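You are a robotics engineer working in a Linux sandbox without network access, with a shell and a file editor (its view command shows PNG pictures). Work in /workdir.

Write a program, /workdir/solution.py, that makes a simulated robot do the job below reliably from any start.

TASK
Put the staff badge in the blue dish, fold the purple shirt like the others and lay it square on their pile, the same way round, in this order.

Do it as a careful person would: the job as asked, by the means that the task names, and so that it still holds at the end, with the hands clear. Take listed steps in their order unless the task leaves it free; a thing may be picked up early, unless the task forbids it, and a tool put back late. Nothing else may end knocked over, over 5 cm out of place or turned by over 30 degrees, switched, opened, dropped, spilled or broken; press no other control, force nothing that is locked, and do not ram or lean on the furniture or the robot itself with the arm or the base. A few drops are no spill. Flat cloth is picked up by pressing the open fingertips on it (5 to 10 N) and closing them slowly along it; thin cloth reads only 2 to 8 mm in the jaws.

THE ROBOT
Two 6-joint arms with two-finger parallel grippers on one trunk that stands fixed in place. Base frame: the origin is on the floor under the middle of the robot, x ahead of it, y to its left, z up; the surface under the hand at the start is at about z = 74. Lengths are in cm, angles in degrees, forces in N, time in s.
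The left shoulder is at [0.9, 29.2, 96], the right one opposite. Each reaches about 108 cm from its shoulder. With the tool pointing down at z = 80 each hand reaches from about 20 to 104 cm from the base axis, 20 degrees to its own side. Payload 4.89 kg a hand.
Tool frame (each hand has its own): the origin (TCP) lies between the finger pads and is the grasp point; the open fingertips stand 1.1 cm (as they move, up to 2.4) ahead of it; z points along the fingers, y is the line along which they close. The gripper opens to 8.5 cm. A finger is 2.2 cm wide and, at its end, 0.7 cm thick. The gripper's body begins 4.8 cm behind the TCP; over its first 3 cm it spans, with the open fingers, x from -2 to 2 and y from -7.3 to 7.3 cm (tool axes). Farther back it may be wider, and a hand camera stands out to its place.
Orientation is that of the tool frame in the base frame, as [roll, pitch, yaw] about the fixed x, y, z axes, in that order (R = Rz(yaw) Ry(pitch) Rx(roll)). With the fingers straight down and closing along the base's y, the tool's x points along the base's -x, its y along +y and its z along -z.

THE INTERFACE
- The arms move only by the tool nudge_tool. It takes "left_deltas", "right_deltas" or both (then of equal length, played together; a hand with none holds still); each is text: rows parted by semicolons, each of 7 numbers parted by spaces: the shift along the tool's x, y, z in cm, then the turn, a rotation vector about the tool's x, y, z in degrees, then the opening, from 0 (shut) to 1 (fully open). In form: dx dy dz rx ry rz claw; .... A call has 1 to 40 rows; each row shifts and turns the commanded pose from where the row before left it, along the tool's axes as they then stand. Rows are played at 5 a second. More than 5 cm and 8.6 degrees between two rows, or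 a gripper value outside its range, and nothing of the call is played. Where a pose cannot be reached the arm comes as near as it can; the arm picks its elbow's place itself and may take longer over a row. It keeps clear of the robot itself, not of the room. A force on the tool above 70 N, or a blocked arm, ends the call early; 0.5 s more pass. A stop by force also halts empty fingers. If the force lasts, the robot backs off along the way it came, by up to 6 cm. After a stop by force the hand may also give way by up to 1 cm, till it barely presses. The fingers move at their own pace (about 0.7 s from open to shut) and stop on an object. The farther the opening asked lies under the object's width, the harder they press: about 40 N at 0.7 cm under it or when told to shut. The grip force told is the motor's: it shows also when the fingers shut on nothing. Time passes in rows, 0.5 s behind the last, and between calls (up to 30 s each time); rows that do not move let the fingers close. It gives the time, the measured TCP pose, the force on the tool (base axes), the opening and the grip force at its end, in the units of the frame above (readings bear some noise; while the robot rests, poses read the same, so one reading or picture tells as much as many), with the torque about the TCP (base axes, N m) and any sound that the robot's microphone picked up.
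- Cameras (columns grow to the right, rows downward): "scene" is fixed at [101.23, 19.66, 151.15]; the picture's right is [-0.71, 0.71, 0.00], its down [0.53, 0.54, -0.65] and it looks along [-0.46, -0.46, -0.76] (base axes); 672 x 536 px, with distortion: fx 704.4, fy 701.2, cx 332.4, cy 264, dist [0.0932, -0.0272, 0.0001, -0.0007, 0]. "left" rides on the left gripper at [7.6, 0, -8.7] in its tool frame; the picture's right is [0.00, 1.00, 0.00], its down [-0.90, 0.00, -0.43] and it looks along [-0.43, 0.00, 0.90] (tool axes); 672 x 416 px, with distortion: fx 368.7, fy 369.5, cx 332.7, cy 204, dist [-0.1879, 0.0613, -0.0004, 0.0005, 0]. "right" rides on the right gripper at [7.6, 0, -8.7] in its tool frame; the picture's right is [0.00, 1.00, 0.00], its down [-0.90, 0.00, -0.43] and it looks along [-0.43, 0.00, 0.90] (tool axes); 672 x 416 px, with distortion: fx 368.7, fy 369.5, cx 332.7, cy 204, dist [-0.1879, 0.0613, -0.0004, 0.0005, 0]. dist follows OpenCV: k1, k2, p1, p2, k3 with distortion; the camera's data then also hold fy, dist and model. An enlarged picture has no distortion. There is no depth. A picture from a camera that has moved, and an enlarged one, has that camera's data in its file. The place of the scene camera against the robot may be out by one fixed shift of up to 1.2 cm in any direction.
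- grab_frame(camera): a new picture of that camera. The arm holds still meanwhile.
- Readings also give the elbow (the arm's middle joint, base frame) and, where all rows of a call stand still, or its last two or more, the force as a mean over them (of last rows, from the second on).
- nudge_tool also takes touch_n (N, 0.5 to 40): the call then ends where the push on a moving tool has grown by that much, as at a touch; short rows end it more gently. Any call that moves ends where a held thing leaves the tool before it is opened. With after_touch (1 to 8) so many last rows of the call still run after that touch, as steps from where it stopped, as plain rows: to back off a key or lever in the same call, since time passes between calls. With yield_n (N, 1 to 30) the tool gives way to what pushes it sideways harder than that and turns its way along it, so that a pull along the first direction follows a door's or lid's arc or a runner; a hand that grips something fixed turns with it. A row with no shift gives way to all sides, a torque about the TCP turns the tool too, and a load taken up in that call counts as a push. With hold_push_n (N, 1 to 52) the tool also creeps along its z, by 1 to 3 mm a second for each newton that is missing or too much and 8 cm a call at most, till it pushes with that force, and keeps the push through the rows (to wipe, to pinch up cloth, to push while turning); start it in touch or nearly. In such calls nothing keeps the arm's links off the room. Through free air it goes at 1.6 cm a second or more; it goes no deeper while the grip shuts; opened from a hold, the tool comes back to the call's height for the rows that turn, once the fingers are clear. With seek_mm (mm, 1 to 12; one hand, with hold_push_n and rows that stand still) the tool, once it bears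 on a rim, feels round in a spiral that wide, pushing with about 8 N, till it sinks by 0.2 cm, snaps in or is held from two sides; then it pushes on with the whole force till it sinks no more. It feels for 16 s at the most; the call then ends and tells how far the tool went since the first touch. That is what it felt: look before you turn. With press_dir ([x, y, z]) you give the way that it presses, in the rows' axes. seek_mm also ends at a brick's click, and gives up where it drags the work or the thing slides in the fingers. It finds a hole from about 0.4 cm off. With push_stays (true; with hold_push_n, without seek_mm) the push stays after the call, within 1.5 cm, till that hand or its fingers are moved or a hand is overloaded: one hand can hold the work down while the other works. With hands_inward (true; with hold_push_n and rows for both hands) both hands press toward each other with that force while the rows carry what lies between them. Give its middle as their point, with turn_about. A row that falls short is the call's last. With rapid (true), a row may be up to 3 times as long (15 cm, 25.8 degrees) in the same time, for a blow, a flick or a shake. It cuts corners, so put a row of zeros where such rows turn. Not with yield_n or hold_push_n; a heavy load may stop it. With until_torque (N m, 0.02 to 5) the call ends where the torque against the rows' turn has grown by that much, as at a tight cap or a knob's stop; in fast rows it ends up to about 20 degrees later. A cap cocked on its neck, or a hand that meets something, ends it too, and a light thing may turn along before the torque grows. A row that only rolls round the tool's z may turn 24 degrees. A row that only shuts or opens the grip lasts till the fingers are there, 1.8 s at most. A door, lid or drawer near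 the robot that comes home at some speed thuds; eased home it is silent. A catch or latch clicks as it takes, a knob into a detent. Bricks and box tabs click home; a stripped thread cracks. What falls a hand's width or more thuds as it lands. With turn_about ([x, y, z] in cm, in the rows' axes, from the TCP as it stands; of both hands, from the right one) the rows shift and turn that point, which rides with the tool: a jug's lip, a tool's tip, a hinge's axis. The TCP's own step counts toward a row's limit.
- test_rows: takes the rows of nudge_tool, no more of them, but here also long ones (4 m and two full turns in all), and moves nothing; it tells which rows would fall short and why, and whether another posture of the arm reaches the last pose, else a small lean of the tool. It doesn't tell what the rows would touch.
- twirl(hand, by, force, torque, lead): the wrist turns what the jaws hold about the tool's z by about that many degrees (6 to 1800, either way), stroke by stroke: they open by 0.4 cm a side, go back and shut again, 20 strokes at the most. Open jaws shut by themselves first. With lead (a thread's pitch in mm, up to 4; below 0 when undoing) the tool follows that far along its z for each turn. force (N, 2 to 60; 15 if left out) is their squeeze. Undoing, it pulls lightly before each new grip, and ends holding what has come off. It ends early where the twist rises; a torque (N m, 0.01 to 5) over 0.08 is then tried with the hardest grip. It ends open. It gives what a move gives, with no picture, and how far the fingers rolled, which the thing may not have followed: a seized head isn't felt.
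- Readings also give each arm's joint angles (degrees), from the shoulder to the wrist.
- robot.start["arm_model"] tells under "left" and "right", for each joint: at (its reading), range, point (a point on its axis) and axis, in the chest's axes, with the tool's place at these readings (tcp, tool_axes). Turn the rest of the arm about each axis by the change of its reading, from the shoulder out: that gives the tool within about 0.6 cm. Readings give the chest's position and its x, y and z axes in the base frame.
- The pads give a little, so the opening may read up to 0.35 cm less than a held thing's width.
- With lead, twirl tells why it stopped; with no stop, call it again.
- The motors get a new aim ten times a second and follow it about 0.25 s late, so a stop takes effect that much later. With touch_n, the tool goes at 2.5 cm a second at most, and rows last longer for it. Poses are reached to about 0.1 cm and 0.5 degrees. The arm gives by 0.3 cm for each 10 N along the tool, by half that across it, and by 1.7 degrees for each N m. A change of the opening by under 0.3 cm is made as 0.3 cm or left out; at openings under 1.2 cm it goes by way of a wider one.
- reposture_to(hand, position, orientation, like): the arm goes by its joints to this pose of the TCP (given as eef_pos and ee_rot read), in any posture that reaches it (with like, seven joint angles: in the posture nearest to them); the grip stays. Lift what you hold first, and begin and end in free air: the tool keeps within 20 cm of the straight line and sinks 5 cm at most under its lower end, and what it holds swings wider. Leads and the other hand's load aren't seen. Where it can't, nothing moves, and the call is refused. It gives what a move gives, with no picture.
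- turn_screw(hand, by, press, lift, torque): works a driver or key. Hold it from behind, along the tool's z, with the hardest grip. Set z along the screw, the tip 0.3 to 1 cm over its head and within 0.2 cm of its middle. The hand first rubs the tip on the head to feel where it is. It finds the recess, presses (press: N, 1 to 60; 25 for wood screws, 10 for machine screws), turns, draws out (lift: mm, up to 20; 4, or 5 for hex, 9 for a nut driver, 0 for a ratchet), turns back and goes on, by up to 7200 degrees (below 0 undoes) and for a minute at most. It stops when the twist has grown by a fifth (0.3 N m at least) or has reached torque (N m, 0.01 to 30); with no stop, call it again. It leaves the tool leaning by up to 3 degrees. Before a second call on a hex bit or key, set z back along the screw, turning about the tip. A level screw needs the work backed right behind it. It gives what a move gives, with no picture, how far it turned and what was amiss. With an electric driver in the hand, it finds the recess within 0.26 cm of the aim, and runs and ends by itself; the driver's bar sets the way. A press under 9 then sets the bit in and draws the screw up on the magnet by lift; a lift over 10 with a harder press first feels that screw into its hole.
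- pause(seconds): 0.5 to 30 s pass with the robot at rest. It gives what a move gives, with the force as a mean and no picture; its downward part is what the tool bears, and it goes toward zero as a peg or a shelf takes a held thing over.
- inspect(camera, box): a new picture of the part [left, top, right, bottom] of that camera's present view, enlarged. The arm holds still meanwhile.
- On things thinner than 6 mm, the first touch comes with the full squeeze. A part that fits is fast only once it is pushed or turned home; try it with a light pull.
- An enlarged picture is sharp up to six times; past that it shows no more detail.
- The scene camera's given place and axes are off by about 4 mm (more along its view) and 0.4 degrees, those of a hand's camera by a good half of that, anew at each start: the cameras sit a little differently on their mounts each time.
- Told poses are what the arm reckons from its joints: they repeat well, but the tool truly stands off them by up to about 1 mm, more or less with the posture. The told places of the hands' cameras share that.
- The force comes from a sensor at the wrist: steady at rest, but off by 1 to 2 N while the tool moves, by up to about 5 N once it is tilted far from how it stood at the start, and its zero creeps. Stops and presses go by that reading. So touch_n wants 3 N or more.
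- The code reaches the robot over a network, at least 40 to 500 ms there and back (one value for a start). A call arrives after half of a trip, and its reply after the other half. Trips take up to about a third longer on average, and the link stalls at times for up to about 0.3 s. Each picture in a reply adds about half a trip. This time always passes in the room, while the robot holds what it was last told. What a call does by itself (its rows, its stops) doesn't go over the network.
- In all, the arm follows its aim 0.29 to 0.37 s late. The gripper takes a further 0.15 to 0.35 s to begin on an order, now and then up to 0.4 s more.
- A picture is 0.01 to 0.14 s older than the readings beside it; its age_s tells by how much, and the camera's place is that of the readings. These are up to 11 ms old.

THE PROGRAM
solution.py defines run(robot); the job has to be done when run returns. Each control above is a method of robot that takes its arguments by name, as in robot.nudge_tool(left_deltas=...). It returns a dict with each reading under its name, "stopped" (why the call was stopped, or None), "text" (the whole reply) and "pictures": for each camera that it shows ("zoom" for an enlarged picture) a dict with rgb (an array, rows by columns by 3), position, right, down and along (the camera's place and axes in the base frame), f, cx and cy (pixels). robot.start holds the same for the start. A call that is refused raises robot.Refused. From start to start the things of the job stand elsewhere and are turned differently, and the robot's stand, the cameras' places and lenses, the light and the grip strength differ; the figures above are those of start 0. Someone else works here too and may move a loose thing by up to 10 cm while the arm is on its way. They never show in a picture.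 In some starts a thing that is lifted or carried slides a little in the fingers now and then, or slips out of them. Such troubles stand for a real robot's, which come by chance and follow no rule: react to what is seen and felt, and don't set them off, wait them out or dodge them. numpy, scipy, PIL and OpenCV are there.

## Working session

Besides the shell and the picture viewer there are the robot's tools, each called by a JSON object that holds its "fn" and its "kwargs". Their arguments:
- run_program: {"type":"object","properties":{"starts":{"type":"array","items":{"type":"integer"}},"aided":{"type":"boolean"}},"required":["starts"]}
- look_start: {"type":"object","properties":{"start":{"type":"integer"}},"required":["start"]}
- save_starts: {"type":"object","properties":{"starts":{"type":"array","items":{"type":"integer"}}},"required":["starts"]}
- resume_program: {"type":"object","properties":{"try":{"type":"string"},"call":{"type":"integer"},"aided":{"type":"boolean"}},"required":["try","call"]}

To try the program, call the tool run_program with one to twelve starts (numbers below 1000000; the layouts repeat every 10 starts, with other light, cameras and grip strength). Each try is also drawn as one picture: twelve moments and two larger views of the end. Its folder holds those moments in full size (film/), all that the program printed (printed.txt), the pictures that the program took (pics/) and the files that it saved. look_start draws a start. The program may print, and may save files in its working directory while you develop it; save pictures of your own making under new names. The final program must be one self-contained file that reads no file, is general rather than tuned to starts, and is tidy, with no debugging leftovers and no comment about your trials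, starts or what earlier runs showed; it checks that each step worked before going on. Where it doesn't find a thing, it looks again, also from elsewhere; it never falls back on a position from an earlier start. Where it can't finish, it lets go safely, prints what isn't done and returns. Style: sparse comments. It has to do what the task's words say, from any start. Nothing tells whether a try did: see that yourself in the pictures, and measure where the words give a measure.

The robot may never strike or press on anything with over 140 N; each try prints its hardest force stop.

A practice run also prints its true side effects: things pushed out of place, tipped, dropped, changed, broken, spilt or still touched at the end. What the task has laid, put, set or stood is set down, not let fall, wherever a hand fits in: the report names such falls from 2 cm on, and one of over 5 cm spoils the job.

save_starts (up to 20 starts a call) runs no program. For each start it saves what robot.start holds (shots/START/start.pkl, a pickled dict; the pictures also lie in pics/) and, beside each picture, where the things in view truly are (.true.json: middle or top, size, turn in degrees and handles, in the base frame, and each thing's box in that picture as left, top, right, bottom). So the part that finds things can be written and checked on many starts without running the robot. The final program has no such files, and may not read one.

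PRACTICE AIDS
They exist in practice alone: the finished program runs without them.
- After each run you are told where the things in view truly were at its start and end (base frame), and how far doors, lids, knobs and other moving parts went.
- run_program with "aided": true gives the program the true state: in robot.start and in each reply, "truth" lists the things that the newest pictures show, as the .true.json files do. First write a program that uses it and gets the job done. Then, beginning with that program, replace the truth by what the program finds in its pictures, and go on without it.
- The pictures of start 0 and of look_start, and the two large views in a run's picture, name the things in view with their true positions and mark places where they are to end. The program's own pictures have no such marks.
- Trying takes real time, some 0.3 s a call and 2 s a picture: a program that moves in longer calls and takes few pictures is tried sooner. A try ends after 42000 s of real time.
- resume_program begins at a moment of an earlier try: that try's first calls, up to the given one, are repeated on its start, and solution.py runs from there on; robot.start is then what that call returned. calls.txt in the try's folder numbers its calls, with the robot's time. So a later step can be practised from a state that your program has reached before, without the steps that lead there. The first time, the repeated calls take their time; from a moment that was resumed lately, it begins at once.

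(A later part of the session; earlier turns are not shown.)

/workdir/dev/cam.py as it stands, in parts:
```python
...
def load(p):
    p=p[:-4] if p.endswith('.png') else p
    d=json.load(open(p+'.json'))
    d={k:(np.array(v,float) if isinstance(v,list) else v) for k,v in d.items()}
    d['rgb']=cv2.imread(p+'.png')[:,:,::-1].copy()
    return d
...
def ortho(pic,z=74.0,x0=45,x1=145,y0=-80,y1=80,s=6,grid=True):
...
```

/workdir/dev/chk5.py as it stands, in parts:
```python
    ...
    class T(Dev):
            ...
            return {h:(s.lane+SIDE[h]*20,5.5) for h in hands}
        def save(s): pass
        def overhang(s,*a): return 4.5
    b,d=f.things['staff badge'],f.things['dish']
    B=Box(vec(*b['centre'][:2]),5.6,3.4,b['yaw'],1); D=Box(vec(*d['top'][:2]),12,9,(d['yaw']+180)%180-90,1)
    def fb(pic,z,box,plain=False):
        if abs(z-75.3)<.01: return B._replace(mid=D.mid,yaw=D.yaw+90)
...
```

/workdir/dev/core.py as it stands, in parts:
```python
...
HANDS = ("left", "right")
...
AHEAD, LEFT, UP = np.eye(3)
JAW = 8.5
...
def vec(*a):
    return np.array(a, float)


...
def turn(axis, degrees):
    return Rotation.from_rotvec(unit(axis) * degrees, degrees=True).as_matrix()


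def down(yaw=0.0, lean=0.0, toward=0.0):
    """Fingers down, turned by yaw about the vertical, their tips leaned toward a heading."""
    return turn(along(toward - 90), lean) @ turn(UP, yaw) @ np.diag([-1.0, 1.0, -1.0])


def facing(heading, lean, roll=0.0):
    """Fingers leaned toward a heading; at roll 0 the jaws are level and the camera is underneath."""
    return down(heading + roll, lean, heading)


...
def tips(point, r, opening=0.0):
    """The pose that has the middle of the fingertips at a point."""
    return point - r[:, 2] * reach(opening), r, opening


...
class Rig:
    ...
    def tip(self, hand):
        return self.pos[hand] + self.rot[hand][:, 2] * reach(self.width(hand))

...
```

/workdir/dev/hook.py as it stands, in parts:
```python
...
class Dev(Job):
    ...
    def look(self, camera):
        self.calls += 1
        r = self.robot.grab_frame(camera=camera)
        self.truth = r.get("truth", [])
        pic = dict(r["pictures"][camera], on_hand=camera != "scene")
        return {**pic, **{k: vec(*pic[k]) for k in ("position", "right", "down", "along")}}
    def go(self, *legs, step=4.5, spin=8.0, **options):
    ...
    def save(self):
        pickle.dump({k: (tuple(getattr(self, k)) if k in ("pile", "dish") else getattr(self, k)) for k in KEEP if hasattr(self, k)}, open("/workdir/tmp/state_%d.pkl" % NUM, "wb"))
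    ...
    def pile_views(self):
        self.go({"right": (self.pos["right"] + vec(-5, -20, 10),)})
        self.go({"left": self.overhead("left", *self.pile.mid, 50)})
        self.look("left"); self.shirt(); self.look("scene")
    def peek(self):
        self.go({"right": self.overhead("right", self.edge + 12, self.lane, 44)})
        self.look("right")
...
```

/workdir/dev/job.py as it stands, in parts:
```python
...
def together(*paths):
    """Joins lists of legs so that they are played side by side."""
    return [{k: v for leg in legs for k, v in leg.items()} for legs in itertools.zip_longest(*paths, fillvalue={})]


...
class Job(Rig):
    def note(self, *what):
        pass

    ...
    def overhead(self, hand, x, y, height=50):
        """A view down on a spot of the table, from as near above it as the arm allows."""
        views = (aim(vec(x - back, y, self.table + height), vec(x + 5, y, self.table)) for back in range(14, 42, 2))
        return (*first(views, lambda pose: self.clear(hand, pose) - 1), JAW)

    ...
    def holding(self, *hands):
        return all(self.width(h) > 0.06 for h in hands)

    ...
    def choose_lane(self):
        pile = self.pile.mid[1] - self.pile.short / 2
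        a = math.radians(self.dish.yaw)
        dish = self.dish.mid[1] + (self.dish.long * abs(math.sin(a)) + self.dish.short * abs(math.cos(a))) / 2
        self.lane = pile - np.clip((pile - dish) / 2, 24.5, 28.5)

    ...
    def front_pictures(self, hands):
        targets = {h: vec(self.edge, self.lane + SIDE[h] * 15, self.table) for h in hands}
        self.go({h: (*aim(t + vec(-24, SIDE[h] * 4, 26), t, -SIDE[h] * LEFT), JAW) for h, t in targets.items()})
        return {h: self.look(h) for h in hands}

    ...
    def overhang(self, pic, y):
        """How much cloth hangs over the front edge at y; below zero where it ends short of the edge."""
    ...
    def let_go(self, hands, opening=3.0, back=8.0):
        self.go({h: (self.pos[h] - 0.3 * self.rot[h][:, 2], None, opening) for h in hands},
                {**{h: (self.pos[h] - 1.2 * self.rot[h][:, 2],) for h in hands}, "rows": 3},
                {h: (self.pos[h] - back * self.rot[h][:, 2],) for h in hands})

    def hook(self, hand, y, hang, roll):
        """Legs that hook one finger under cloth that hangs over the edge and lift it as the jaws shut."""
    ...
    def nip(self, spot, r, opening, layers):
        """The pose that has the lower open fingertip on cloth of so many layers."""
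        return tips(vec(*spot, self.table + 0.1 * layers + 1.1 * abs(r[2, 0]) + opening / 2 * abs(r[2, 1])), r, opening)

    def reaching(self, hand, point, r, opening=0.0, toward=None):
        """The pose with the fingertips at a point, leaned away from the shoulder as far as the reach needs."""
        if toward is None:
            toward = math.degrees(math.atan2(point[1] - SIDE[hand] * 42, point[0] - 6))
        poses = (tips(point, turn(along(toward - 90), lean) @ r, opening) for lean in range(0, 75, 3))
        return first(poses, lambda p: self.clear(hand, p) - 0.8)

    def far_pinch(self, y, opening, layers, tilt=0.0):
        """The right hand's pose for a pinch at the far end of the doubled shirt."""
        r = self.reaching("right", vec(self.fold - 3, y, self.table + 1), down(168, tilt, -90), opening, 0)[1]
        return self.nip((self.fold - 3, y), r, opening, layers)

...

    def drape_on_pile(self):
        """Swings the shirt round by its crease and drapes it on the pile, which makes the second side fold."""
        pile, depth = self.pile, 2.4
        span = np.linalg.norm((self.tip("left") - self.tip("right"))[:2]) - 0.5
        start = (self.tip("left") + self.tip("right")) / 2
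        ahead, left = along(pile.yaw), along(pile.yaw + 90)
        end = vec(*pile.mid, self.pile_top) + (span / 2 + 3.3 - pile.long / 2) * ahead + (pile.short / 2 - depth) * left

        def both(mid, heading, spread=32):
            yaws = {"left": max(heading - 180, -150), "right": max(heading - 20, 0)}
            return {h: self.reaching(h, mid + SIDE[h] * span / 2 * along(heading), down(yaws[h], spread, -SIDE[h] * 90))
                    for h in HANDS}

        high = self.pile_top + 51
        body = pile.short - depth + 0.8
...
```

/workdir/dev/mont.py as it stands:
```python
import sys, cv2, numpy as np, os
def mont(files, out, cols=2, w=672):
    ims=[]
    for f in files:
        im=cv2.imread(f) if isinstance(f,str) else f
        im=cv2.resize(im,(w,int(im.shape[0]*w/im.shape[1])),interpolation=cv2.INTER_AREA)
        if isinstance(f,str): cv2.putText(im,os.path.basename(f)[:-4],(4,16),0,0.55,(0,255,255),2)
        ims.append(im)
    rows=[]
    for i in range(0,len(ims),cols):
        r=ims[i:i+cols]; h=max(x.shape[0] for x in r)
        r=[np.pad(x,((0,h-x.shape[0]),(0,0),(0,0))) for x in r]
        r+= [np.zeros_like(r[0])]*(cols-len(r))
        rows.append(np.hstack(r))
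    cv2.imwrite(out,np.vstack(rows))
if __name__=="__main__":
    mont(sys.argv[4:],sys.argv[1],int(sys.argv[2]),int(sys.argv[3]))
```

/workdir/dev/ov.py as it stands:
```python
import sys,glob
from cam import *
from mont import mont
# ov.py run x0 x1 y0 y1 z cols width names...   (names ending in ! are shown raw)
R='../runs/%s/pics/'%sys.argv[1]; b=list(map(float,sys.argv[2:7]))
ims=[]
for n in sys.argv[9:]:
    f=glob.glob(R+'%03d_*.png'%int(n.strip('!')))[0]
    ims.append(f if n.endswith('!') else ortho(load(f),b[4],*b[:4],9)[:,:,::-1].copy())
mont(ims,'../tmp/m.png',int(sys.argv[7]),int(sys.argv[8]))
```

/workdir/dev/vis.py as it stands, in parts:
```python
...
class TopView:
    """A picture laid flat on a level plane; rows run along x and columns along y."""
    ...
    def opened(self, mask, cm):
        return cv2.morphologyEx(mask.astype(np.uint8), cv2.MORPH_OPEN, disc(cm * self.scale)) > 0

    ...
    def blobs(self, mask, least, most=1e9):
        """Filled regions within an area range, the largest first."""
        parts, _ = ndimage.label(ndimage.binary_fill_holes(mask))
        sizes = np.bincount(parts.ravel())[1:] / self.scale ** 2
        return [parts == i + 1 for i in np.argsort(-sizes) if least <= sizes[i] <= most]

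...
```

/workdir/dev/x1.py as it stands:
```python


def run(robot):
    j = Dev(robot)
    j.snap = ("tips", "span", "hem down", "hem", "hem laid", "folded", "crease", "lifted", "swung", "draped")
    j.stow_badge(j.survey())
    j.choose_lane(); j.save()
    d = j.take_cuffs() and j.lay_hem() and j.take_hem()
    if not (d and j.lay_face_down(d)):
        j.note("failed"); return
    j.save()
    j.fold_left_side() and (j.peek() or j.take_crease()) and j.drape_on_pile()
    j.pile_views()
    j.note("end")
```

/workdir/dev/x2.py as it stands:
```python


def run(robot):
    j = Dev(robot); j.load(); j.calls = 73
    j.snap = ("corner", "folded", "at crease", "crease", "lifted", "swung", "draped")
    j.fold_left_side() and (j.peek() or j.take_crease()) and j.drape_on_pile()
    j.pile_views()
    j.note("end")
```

{"fn": "resume_program", "kwargs": {"try": "015_start2", "call": 73, "aided": true}}

```text
start 2: the program ran to its end; ended at 191 s after 22 calls; force stops 0; side effects: none; picture: runs/016_start2/film.png
truly, at the start (base frame, cm): staff badge middle [76.8, -7.5, 74.8], turned -28.0 degrees; dish top [82.4, -46.5, 74.4], turned -69.0 degrees; purple work shirt middle [89.8, -24.8, 77.7], its own corners (two of the hem, then the upper outer ends) [[80.0, -28.8, 74.2], [89.3, -21.5, 74.3], [80.7, -13.5, 74.1], [85.0, -30.5, 74.1]], the middle of its top edge [100.5, -14.6, 74.2], 14% lying open; blue dish middle [82.4, -46.5, 75.2], turned -69.0 degrees; folded purple shirt middle [84.7, 23.9, 76.9], turned -89.0 degrees; folded purple shirt middle [86.5, 23.2, 74.9], turned -91.0 degrees
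truly, at the end (base frame, cm): staff badge middle [82.8, -46.5, 75.2], turned -69.0 degrees; dish top [82.4, -46.5, 74.4], turned -69.0 degrees; purple work shirt middle [75.6, -17.2, 74.8], its own corners (two of the hem, then the upper outer ends) [[65.3, -7.2, 75.1], [64.5, -36.1, 74.6], [74.3, -39.1, 74.1], [63.9, -6.5, 75.3]], the middle of its top edge [63.3, -15.6, 65.5], 35% lying open; blue dish middle [82.4, -46.5, 75.2], turned -69.0 degrees; folded purple shirt middle [84.7, 23.9, 76.9], turned -89.0 degrees; folded purple shirt middle [86.5, 23.2, 74.9], turned -91.0 degrees
#75 t143 r785 shoulder 4.8 23.0 || l (49.2 -0.2 91.6) w8.53 F(-0.2 -0.7 1.7) | r (60.4 -35.3 80.5) w2.99 F(-1.0 -0.5 0.6)
#79 t157 r1148 corner || l (64.8 4.9 74.5) w0.32 F(0.8 1.3 3.0) | r (88.7 5.5 74.6) w1.19 F(-0.5 -1.0 1.6)
    true own ((65.9 7.8 75.7) (63.5 -36.9 73.6) (73.4 -39.8 74.1) (63.3 7.4 75.4)) neck (61.8 -15.7 65.4) top 78.3
#81 t163 r1398 folded || l (64.8 -5.6 76.2) w0.32 F(0.1 1.4 3.7) | r (88.7 -4.5 76.3) w0.35 F(-0.2 0.5 1.1)
    true own ((65.9 -8.9 75.1) (63.5 -36.8 73.6) (73.4 -39.8 74.1) (63.2 -7.8 76.6)) neck (62.3 -15.6 65.4) top 81.3
#86 t178 r1604 at crease || l (63.1 -3.1 74.7) w8.53 F(2.8 5.9 0.1) | r (88.7 -2.0 78.6) w5.97 F(0.0 0.4 0.0)
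    true own ((65.6 -8.8 75.1) (63.5 -36.8 73.6) (73.4 -39.8 74.1) (64.3 -7.9 75.4)) neck (62.6 -15.7 65.2) top 79.1
#90 t185 r1906 crease || l (63.2 -3.0 75.1) w0.75 F(3.5 5.7 0.4) | r (88.8 -2.2 75.0) w0.00 F(-2.5 -3.9 14.7)
    true own ((65.7 -7.5 75.1) (64.5 -35.7 74.6) (74.3 -39.1 74.1) (64.2 -7.0 75.4)) neck (62.8 -15.3 66.0) top 78.8
    SHORT #92 right (83.7 -22.2 87.4) (83.6 -22.1 86.4)
    true own ((65.3 -7.2 75.1) (64.5 -36.1 74.6) (74.3 -39.1 74.1) (63.9 -6.5 75.3)) neck (63.3 -15.6 65.5) top 78.8
#95 t190 r2138 end || l (77.3 23.7 114.0) w8.53 F(0.2 0.3 -1.1) | r (83.8 -22.1 84.0) w0.00 F(0.2 0.7 -0.2)
```

```bash
cd /workdir/dev; ls ../runs/016_start2/pics | grep png | tr '\n' ' '; tail -24 ../runs/016_start2/calls.txt | cut -c1-100 | tr '\n' ';'
```

```text
099_left.png 105_scene.png 107_scene.png 110_right.png 113_scene.png 117_scene.png 120_left.png 121_scene.png 72 139.0 s grab_frame;73 141.0 s nudge_tool;74 142.6 s nudge_tool;75 142.7 s grab_frame;76 151.5 s nudge_tool;77 153.3 s nudge_tool;78 155.4 s nudge_tool;79 157.2 s nudge_tool;80 157.3 s grab_frame;81 162.9 s nudge_tool;82 163.1 s grab_frame;83 166.1 s nudge_tool;84 171.2 s nudge_tool;85 171.3 s grab_frame;86 178.0 s nudge_tool;87 178.1 s grab_frame;88 180.9 s nudge_tool;89 183.4 s nudge_tool;90 185.0 s nudge_tool;91 185.1 s grab_frame;92 187.1 s nudge_tool;93 190.2 s nudge_tool;94 190.3 s grab_frame;95 190.5 s grab_frame;
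```

View /workdir/runs/016_start2/film.png

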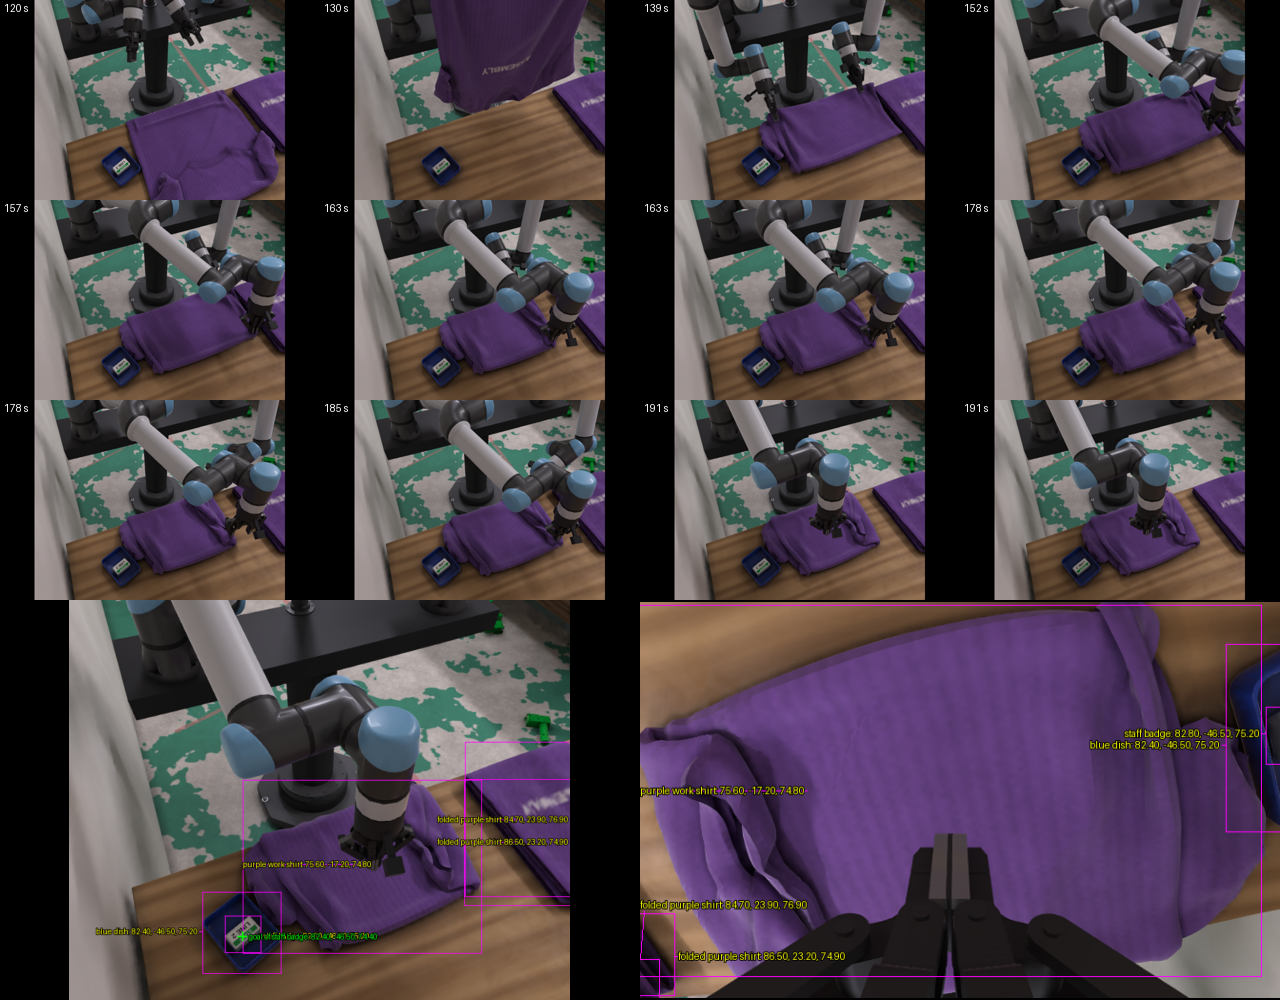

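```bash
cd /workdir/dev; python3 ov.py 016_start2 55 100 -50 15 75 3 600 105! 107! 110! 110 113! 117!
```

```text
(no output)
```

View /workdir/tmp/m.png

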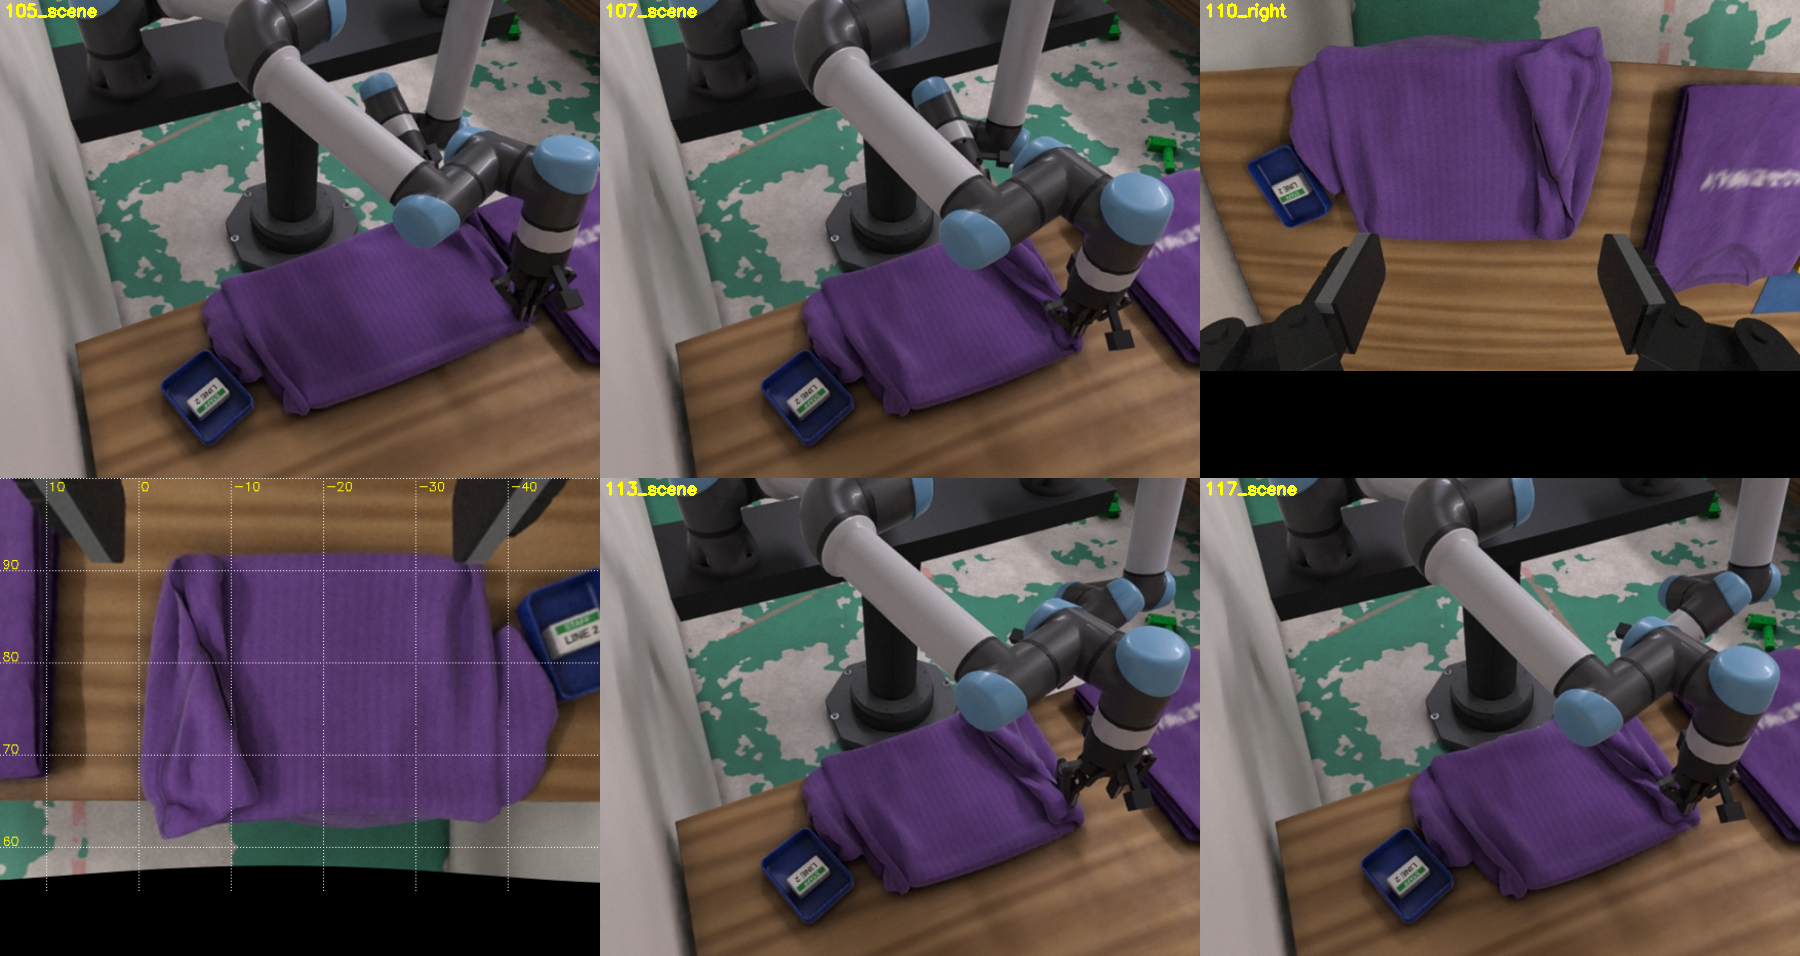

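```bash
cd /workdir/dev; python3 - <<'E'
s=open('job.py').read()
i=s.index("    def far_pinch("); j=s.index("    def drape_on_pile(")
s=s[:i]+'''    def left_outline(self):
        """Looks down on the doubled shirt; gives the y of its left edge at the far and at the near end."""
        self.go({"right": self.overhead("right", self.fold - 12, self.lane + 10, 42)})
        limit = self.pile.mid[1] - self.pile.short / 2 - 1.2
        v = TopView(self.look("right"), self.table + 1, ((self.edge - 1, self.fold + 10), (self.lane - 9, limit)))
        cloth = v.blobs(v.opened(v.cloth, 0.5), 100)[0]
        self.fold = np.median(np.where(cloth, v.x, 0).max(0)[abs(v.y[0] - self.lane) < 9]) - 0.2
        rim = np.where(cloth, v.y, self.lane).max(1)
        return [np.median(rim[abs(v.x[:, 0] - x) < 1.5]) for x in (self.fold - 2.6, self.edge)]

    def far_pinch(self, rim, depth, tilt):
        """The right hand's pose for a pinch across the left edge, the outer finger on the table."""
        outer = min(rim + 1.0, self.pile.mid[1] - self.pile.short / 2 - 2.4)
        opening = (depth + 1.0) / math.cos(math.radians(tilt))
        spot = vec(self.fold - 2.4, outer - (depth + 1.0) / 2)
        r = self.reaching("right", vec(*spot, self.table + 1), down(170, tilt, -90), opening, 0)[1]
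        return self.nip(spot, r, opening, -2)

    def press_and_shut(self, hand, pose):
        self.go({hand: pose}, step=0.5, touch_n=11)
        self.note("pressed")
        self.go({hand: (self.pos[hand] + 0.15 * UP, None, 0.0)})

    def fold_left_side(self):
        """The left hand takes the shoulder, the right hand the far corner, and both carry the side over."""
        crease = self.lane + self.pile.short / 2
        hang = self.overhang(self.front_pictures(["left"])["left"], self.lane + self.half)
        self.go({"left": (self.pos["left"] + vec(0, 16, 0),)})
        rim = self.left_outline()[0]
        p, r, opening = pose = self.far_pinch(rim, 3.0, 6)
        self.note("shoulder", hang, rim, self.fold)
        self.go(*together([{"right": (p + 12 * UP, r, opening)}, {"right": (p + 3 * UP,)}], self.hook("left", self.lane + self.half, hang, 90)))
        self.press_and_shut("right", pose)
        self.note("corner")
        if not self.holding(*HANDS):
            return False

        def arc(hand, inside, angle):
            x, y, _ = self.tip(hand)
            radius, a = y - inside - crease, math.radians(angle)
            return vec(x, crease + radius * math.cos(a), self.table + radius * math.sin(a) + 0.8 + angle / 120)

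        self.go(*({"right": self.reaching("right", arc("right", 1.2, angle), down(170, 0.3 * angle, 90), toward=0),
                   "left": tips(arc("left", 0, angle), self.rot["left"] @ turn(UP, angle))}
                  for angle in (45, 90, 135, 180)), step=2.5)
        self.note("folded")
        self.let_go(HANDS, 2.5)
        self.go({"right": (self.pos["right"] + 12 * UP,), "left": (self.pos["left"] + vec(-2, 18, 10),)})
        return True

    def take_crease(self):
        """The left hand takes the crease from the side where it overhangs, the right hand pinches its far end."""
        far, near = self.left_outline()
        self.note("outline", far, near, self.fold)
        r = facing(-82, 62, 90)
        at = vec(self.edge - 2.1, near - 3.2, self.table + 0.6)
        p, s, w = pose = self.far_pinch(far, 4.2, 18)
        self.go({"left": tips(at + vec(-7, 14, 10), r, JAW), "right": (p + vec(-3, -4, 14), s, w)},
                {"left": tips(at + vec(-1.4, 9, 0), r, JAW), "right": (p + 4 * UP,)},
                {"left": tips(at, r, JAW), "step": 2.5}, {"left": tips(at + 0.4 * UP, r), "rows": 4}, {"rows": 2})
        self.press_and_shut("right", pose)
        self.note("crease")
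        return self.holding(*HANDS)

'''+s[j:]
s=s.replace("(span / 2 + 3.3 - pile.long / 2)","(span / 2 + 2.6 - pile.long / 2)")
s=s.replace("self.lane = pile - np.clip((pile - dish) / 2, 24.5, 28.5)","self.lane = pile - np.clip((pile - dish) / 2 + 1.5, 26.5, 29)")
open('job.py','w').write(s)
for f in ('x1.py','x2.py'):
    s=open(f).read().replace("(j.peek() or j.take_crease())","j.take_crease()")
    open(f,'w').write(s)
s=open('hook.py').read()
s=s.replace('''self.go({"right": (self.pos["right"] + vec(-5, -20, 10),)})''','''self.go({"right": (vec(58, -25, 105), down(), JAW)})''')
open('hook.py','w').write(s)
s=open('chk5.py').read()
s=s.replace("        def save(s): pass\n",'''        def save(s): pass
        def left_outline(s):
            s.go({"right": s.overhead("right", s.fold - 12, s.lane + 10, 42)}); s.kk=getattr(s,'kk',0)+1
            return [s.lane+(23 if s.kk==1 else 14.3)]*2
''')
open('chk5.py','w').write(s)
E
cat core.py vis.py job.py hook.py x1.py > ../solution.py; python3 chk5.py | grep -v "#39" | cut -c1-190; cat core.py vis.py job.py hook.py x2.py > ../solution.py
```

```text
0 174
    WARN #58 right row 5/6 m -2.2 (82.4 -14.8 82.3) (-4.5 52.8 79.8 138.3 35.3 -177.7) spare 19.0 right -46.9
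    WARN #59 right row 4/5 m -2.2 (82.4 -14.8 94.3) (-4.5 42.9 77.6 126.3 35.3 -177.7) spare 18.0 right -46.9
1 176
    WARN #58 right row 5/6 m -2.2 (82.4 -14.8 82.3) (-4.5 52.8 79.8 138.3 35.3 -177.7) spare 19.0 right -46.9
    WARN #59 right row 4/5 m -2.2 (82.4 -14.8 94.3) (-4.5 42.9 77.6 126.3 35.3 -177.7) spare 18.0 right -46.9
2 176
    WARN #56 right row 22/28 m -1.7 (88.1 -9.7 79.5) (-0.3 64.0 70.9 165.2 36.7 -176.0) spare 15.1 right -42.4
    WARN #58 right row 5/6 m -1.3 (82.9 -17.3 78.2) (-7.5 73.2 79.9 221.0 28.9 -174.8) spare 19.0 right -49.7
    WARN #59 right row 0/5 m -1.3 (82.9 -17.3 80.6) (-7.5 70.3 81.7 219.9 28.9 -174.8) spare 19.9 right -49.7
3 185
    WARN #57 right row 22/63 m -2.7 (87.0 -18.6 80.9) (-5.4 68.8 81.2 219.4 43.9 179.1) spare 19.6 right -47.5
    WARN #59 right row 0/6 m -1.2 (88.1 -21.1 77.7) (-9.1 61.5 73.0 145.9 33.2 174.7) spare 16.0 right -52.3
4 176
    WARN #56 right row 27/28 m -1.3 (82.4 -17.2 76.7) (-7.5 74.6 79.9 222.5 28.9 -174.8) spare 19.0 right -49.6
    WARN #58 right row 5/6 m -2.5 (77.9 -23.7 78.2) (-14.5 69.4 92.3 223.5 22.6 178.4) spare 25.1 right -55.1
    WARN #59 right row 0/5 m -2.5 (77.9 -23.7 80.6) (-14.5 66.3 94.1 222.1 22.6 178.4) spare 26.0 right -55.1
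5 175
    WARN #58 right row 5/6 m -1.8 (83.7 -14.0 82.4) (-3.7 55.5 69.7 120.1 36.2 -176.3) spare 14.6 right -46.3
    WARN #59 right row 0/5 m -1.8 (83.7 -14.0 84.8) (-3.7 53.5 69.4 117.9 36.2 -176.3) spare 14.5 right -46.3
6 175
    WARN #56 right row 27/28 m -1.5 (82.4 -18.3 76.7) (-8.6 74.5 80.3 222.0 28.0 -175.6) spare 19.2 right -50.6
    WARN #58 right row 4/6 m -2.8 (79.8 -22.0 77.6) (-12.5 71.4 87.6 222.9 24.4 -179.3) spare 22.7 right -53.8
    WARN #59 right row 0/5 m -2.0 (77.9 -24.8 80.6) (-15.6 66.1 94.4 221.0 21.6 177.0) spare 26.2 right -56.0
7 179
    WARN #56 right row 22/28 m -2.6 (88.1 -12.2 79.5) (-2.3 63.0 72.5 163.5 35.8 -178.8) spare 15.8 right -44.6
    WARN #58 right row 5/6 m -1.9 (82.9 -19.8 78.2) (-9.8 72.8 80.9 219.9 26.8 -176.7) spare 19.5 right -51.9
    WARN #59 right row 0/5 m -1.9 (82.9 -19.8 80.6) (-9.8 69.9 82.6 218.8 26.8 -176.7) spare 20.3 right -51.9
    WARN #60 right row 0/29 m -1.0 (82.6 -19.4 90.8) (-9.4 55.6 90.4 207.1 28.3 -173.9) spare 24.1 right -51.3
8 176
    WARN #56 right row 27/28 m -1.5 (82.4 -18.3 76.7) (-8.6 74.5 80.3 222.0 28.0 -175.6) spare 19.2 right -50.6
    WARN #58 right row 4/6 m -2.8 (79.8 -22.0 77.6) (-12.5 71.4 87.6 222.9 24.4 -179.3) spare 22.7 right -53.8
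    WARN #59 right row 0/5 m -2.0 (77.9 -24.8 80.6) (-15.6 66.1 94.4 221.0 21.6 177.0) spare 26.2 right -56.0
9 177
    WARN #56 right row 27/28 m -1.2 (82.4 -16.9 76.7) (-7.2 74.7 79.7 222.6 29.2 -174.6) spare 19.0 right -49.3
    WARN #58 right row 5/6 m -2.6 (77.9 -23.4 78.2) (-14.2 69.4 92.2 223.8 22.9 178.8) spare 25.0 right -54.8
    WARN #59 right row 0/5 m -2.6 (77.9 -23.4 80.6) (-14.2 66.3 94.0 222.5 22.9 178.8) spare 25.9 right -54.8
```

```bash
cd /workdir/dev; python3 - <<'E'
s=open('job.py').read()
s=s.replace("def far_pinch(self, rim, depth, tilt):","def far_pinch(self, rim, depth, yaw, tilt):").replace("down(170, tilt, -90), opening, 0)","down(yaw, tilt, -90), opening, 0)")
s=s.replace("self.far_pinch(rim, 3.0, 6)","self.far_pinch(rim, 3.0, 0, 6)").replace("self.far_pinch(far, 4.2, 18)","self.far_pinch(far, 4.2, 168, 18)")
s=s.replace("down(170, 0.3 * angle, 90), toward=0)","down(-angle / 12, 0.28 * angle, 75), toward=0)")
open('job.py','w').write(s)
E
cat core.py vis.py job.py hook.py x1.py > ../solution.py; python3 chk5.py | grep -v "#39" | cut -c1-190; cat core.py vis.py job.py hook.py x2.py > ../solution.py
```

```text
0 170
1 172
2 170
3 173
4 173
5 172
6 171
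7 173
8 172
9 173
```

{"fn": "resume_program", "kwargs": {"try": "015_start2", "call": 73, "aided": true}}

```text
start 2: the program ran to its end; ended at 221 s after 31 calls; force stops 0; side effects: none; picture: runs/017_start2/film.png
truly, at the start (base frame, cm): staff badge middle [76.8, -7.5, 74.8], turned -28.0 degrees; dish top [82.4, -46.5, 74.4], turned -69.0 degrees; purple work shirt middle [89.8, -24.8, 77.7], its own corners (two of the hem, then the upper outer ends) [[80.0, -28.8, 74.2], [89.3, -21.5, 74.3], [80.7, -13.5, 74.1], [85.0, -30.5, 74.1]], the middle of its top edge [100.5, -14.6, 74.2], 14% lying open; blue dish middle [82.4, -46.5, 75.2], turned -69.0 degrees; folded purple shirt middle [84.7, 23.9, 76.9], turned -89.0 degrees; folded purple shirt middle [86.5, 23.2, 74.9], turned -91.0 degrees
truly, at the end (base frame, cm): staff badge middle [82.8, -46.5, 75.2], turned -69.0 degrees; dish top [82.4, -46.5, 74.4], turned -69.0 degrees; purple work shirt middle [83.0, 24.4, 79.2], its own corners (two of the hem, then the upper outer ends) [[87.9, 28.4, 78.3], [95.9, 17.9, 78.4], [88.7, 19.0, 78.0], [90.5, 29.4, 79.7]], the middle of its top edge [102.0, 23.0, 78.1], 31% lying open; folded purple shirt middle [84.7, 23.9, 76.9], turned -89.0 degrees; folded purple shirt middle [86.5, 23.2, 74.9], turned -91.0 degrees; blue dish middle [82.4, -46.5, 75.2], turned -69.0 degrees
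#78 t148 r555 shoulder 4.8 8.0 91.1 || l (49.3 15.7 91.5) w8.53 F(-0.5 -0.7 2.1) | r (73.1 -5.1 106.1) w8.53 F(-0.1 0.3 -0.6)
#81 t160 r770 pressed || l (64.8 4.9 74.6) w0.32 F(0.9 1.5 2.6) | r (88.8 5.0 74.8) w3.97 F(-0.7 0.2 7.7)
#82 t162 r859 corner || l (64.8 4.9 74.5) w0.32 F(0.4 1.5 2.2) | r (88.8 5.0 74.6) w0.23 F(-0.4 0.5 4.2)
    true own ((65.8 7.9 75.8) (63.5 -37.2 73.5) (73.4 -39.8 74.1) (62.9 7.3 75.6)) neck (61.4 -16.0 65.3) top 78.2
#84 t168 r1077 folded || l (64.8 -6.5 76.4) w0.32 F(0.4 2.1 2.8) | r (88.7 -5.3 76.2) w0.23 F(0.4 0.4 0.2)
    true own ((67.3 -9.7 75.5) (63.5 -37.2 73.5) (73.4 -39.8 74.1) (62.8 -8.7 76.8)) neck (62.0 -16.1 65.1) top 80.9
#89 t174 r1168 outline -0.8 -1.0 91.3 || l (55.2 11.5 89.1) w2.52 F(0.3 1.5 2.9) | r (72.5 -5.3 106.2) w8.53 F(0.6 0.7 -0.6)
#91 t186 r1346 pressed || l (63.1 -4.3 75.1) w0.67 F(3.1 5.5 0.1) | r (89.0 -2.3 75.1) w5.51 F(-0.8 -0.4 3.7)
#92 t188 r1427 crease || l (63.1 -4.3 75.1) w0.67 F(3.7 5.6 0.3) | r (89.0 -2.5 74.9) w0.67 F(-1.7 -0.8 5.1)
    true own ((67.6 -9.7 75.7) (63.5 -37.1 73.5) (73.4 -39.8 74.1) (63.6 -8.3 75.0)) neck (62.3 -15.8 65.3) top 78.3
#94 t192 r1624 lifted || l (60.6 -12.2 111.0) w0.67 F(1.3 2.6 -0.7) | r (85.6 -16.6 110.7) w0.64 F(0.2 0.8 -1.2)
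    true own ((63.6 -15.8 105.5) (58.5 -15.9 77.0) (64.3 -28.0 73.8) (60.4 -14.8 107.7)) neck (58.5 -10.6 95.9) top 114.3
#96 t200 r1915 swung || l (95.0 20.4 127.8) w0.55 F(0.4 3.2 0.1) | r (69.5 20.4 127.8) w0.61 F(1.2 0.2 -1.4)
    true own ((89.8 22.8 117.8) (96.2 19.3 92.7) (88.8 19.0 79.0) (92.5 23.3 117.1)) neck (101.0 14.8 114.5) top 130.5
#98 t207 r2181 draped || l (95.3 35.8 79.0) w0.61 F(1.2 -3.1 9.1) | r (69.6 35.9 79.0) w0.61 F(0.6 -3.0 5.3)
    true own ((88.8 28.1 78.2) (95.9 17.8 78.4) (88.7 19.0 78.0) (91.5 29.0 79.4)) neck (102.4 21.7 78.3) top 83.1
    true own ((87.9 28.4 78.3) (95.9 17.9 78.4) (88.7 19.0 78.0) (90.5 29.4 79.7)) neck (102.0 23.0 78.1) top 81.7
#104 t221 r2391 end || l (77.6 23.9 113.7) w8.53 F(0.3 0.6 -0.7) | r (58.0 -24.9 103.8) w8.53 F(0.3 0.7 -0.1)
```

```bash
cd /workdir/dev; ls ../runs/017_start2/pics | grep png | tr '\n' ' '
```

```text
099_left.png 103_right.png 109_scene.png 111_scene.png 115_right.png 120_scene.png 122_scene.png 124_scene.png 126_scene.png 131_left.png 132_scene.png 
```

View /workdir/runs/017_start2/film.png

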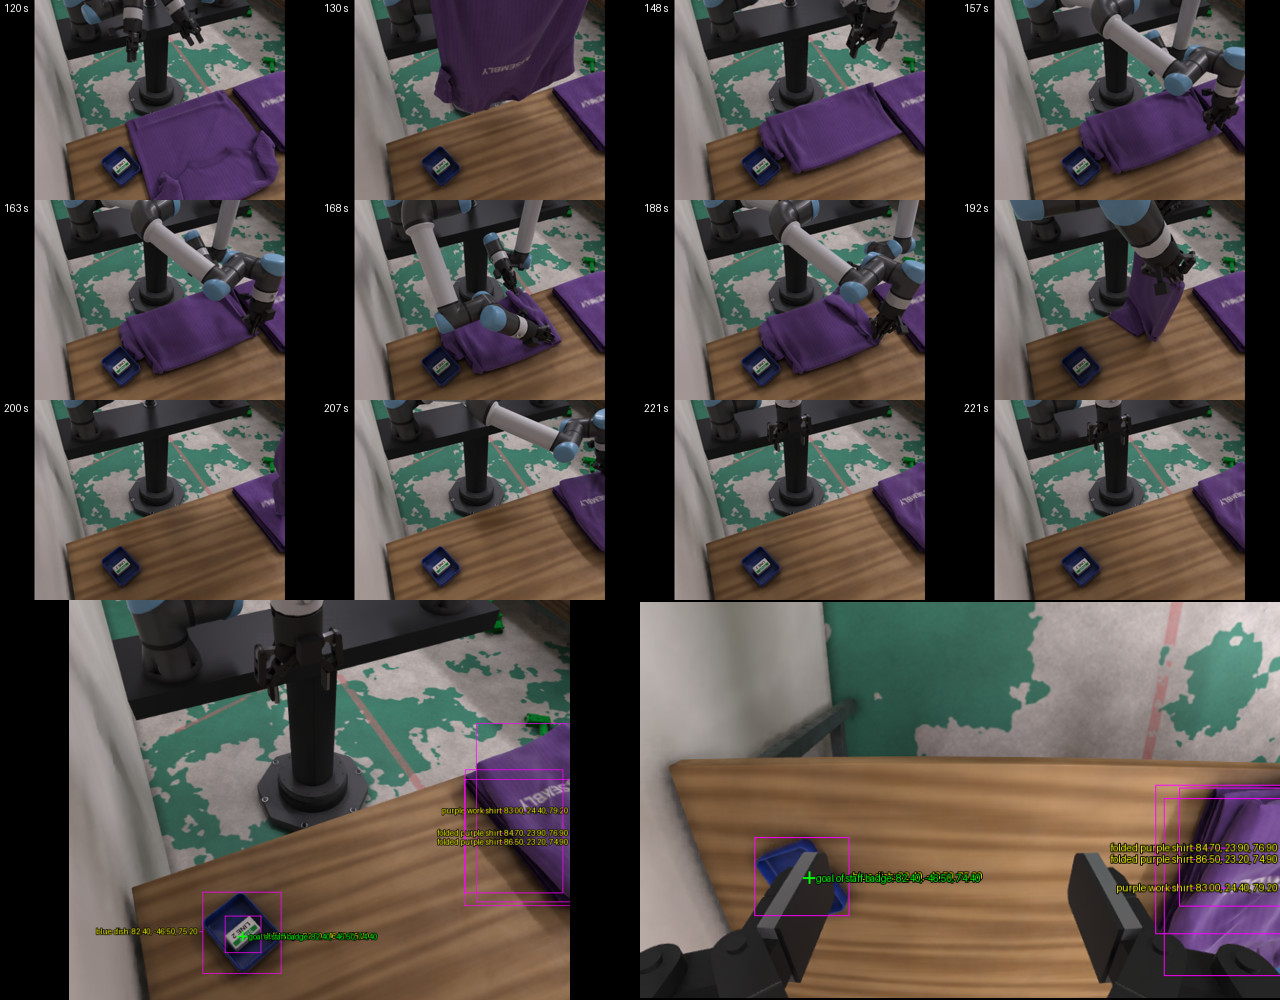

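```bash
cd /workdir/dev; python3 - <<'E'
from cam import *
from mont import mont
R='../runs/017_start2/pics/'
o=lambda n,z,*b: ortho(load(R+n),z,*b,12)[:,:,::-1].copy()
ims=[R+'131_left.png',o('131_left.png',79.5,58,110,0,50),R+'115_right.png',o('115_right.png',75,55,100,-40,15),R+'122_scene.png',R+'126_scene.png']
mont(ims,'../tmp/m.png',2,700)
E
```

```text
(no output)
```

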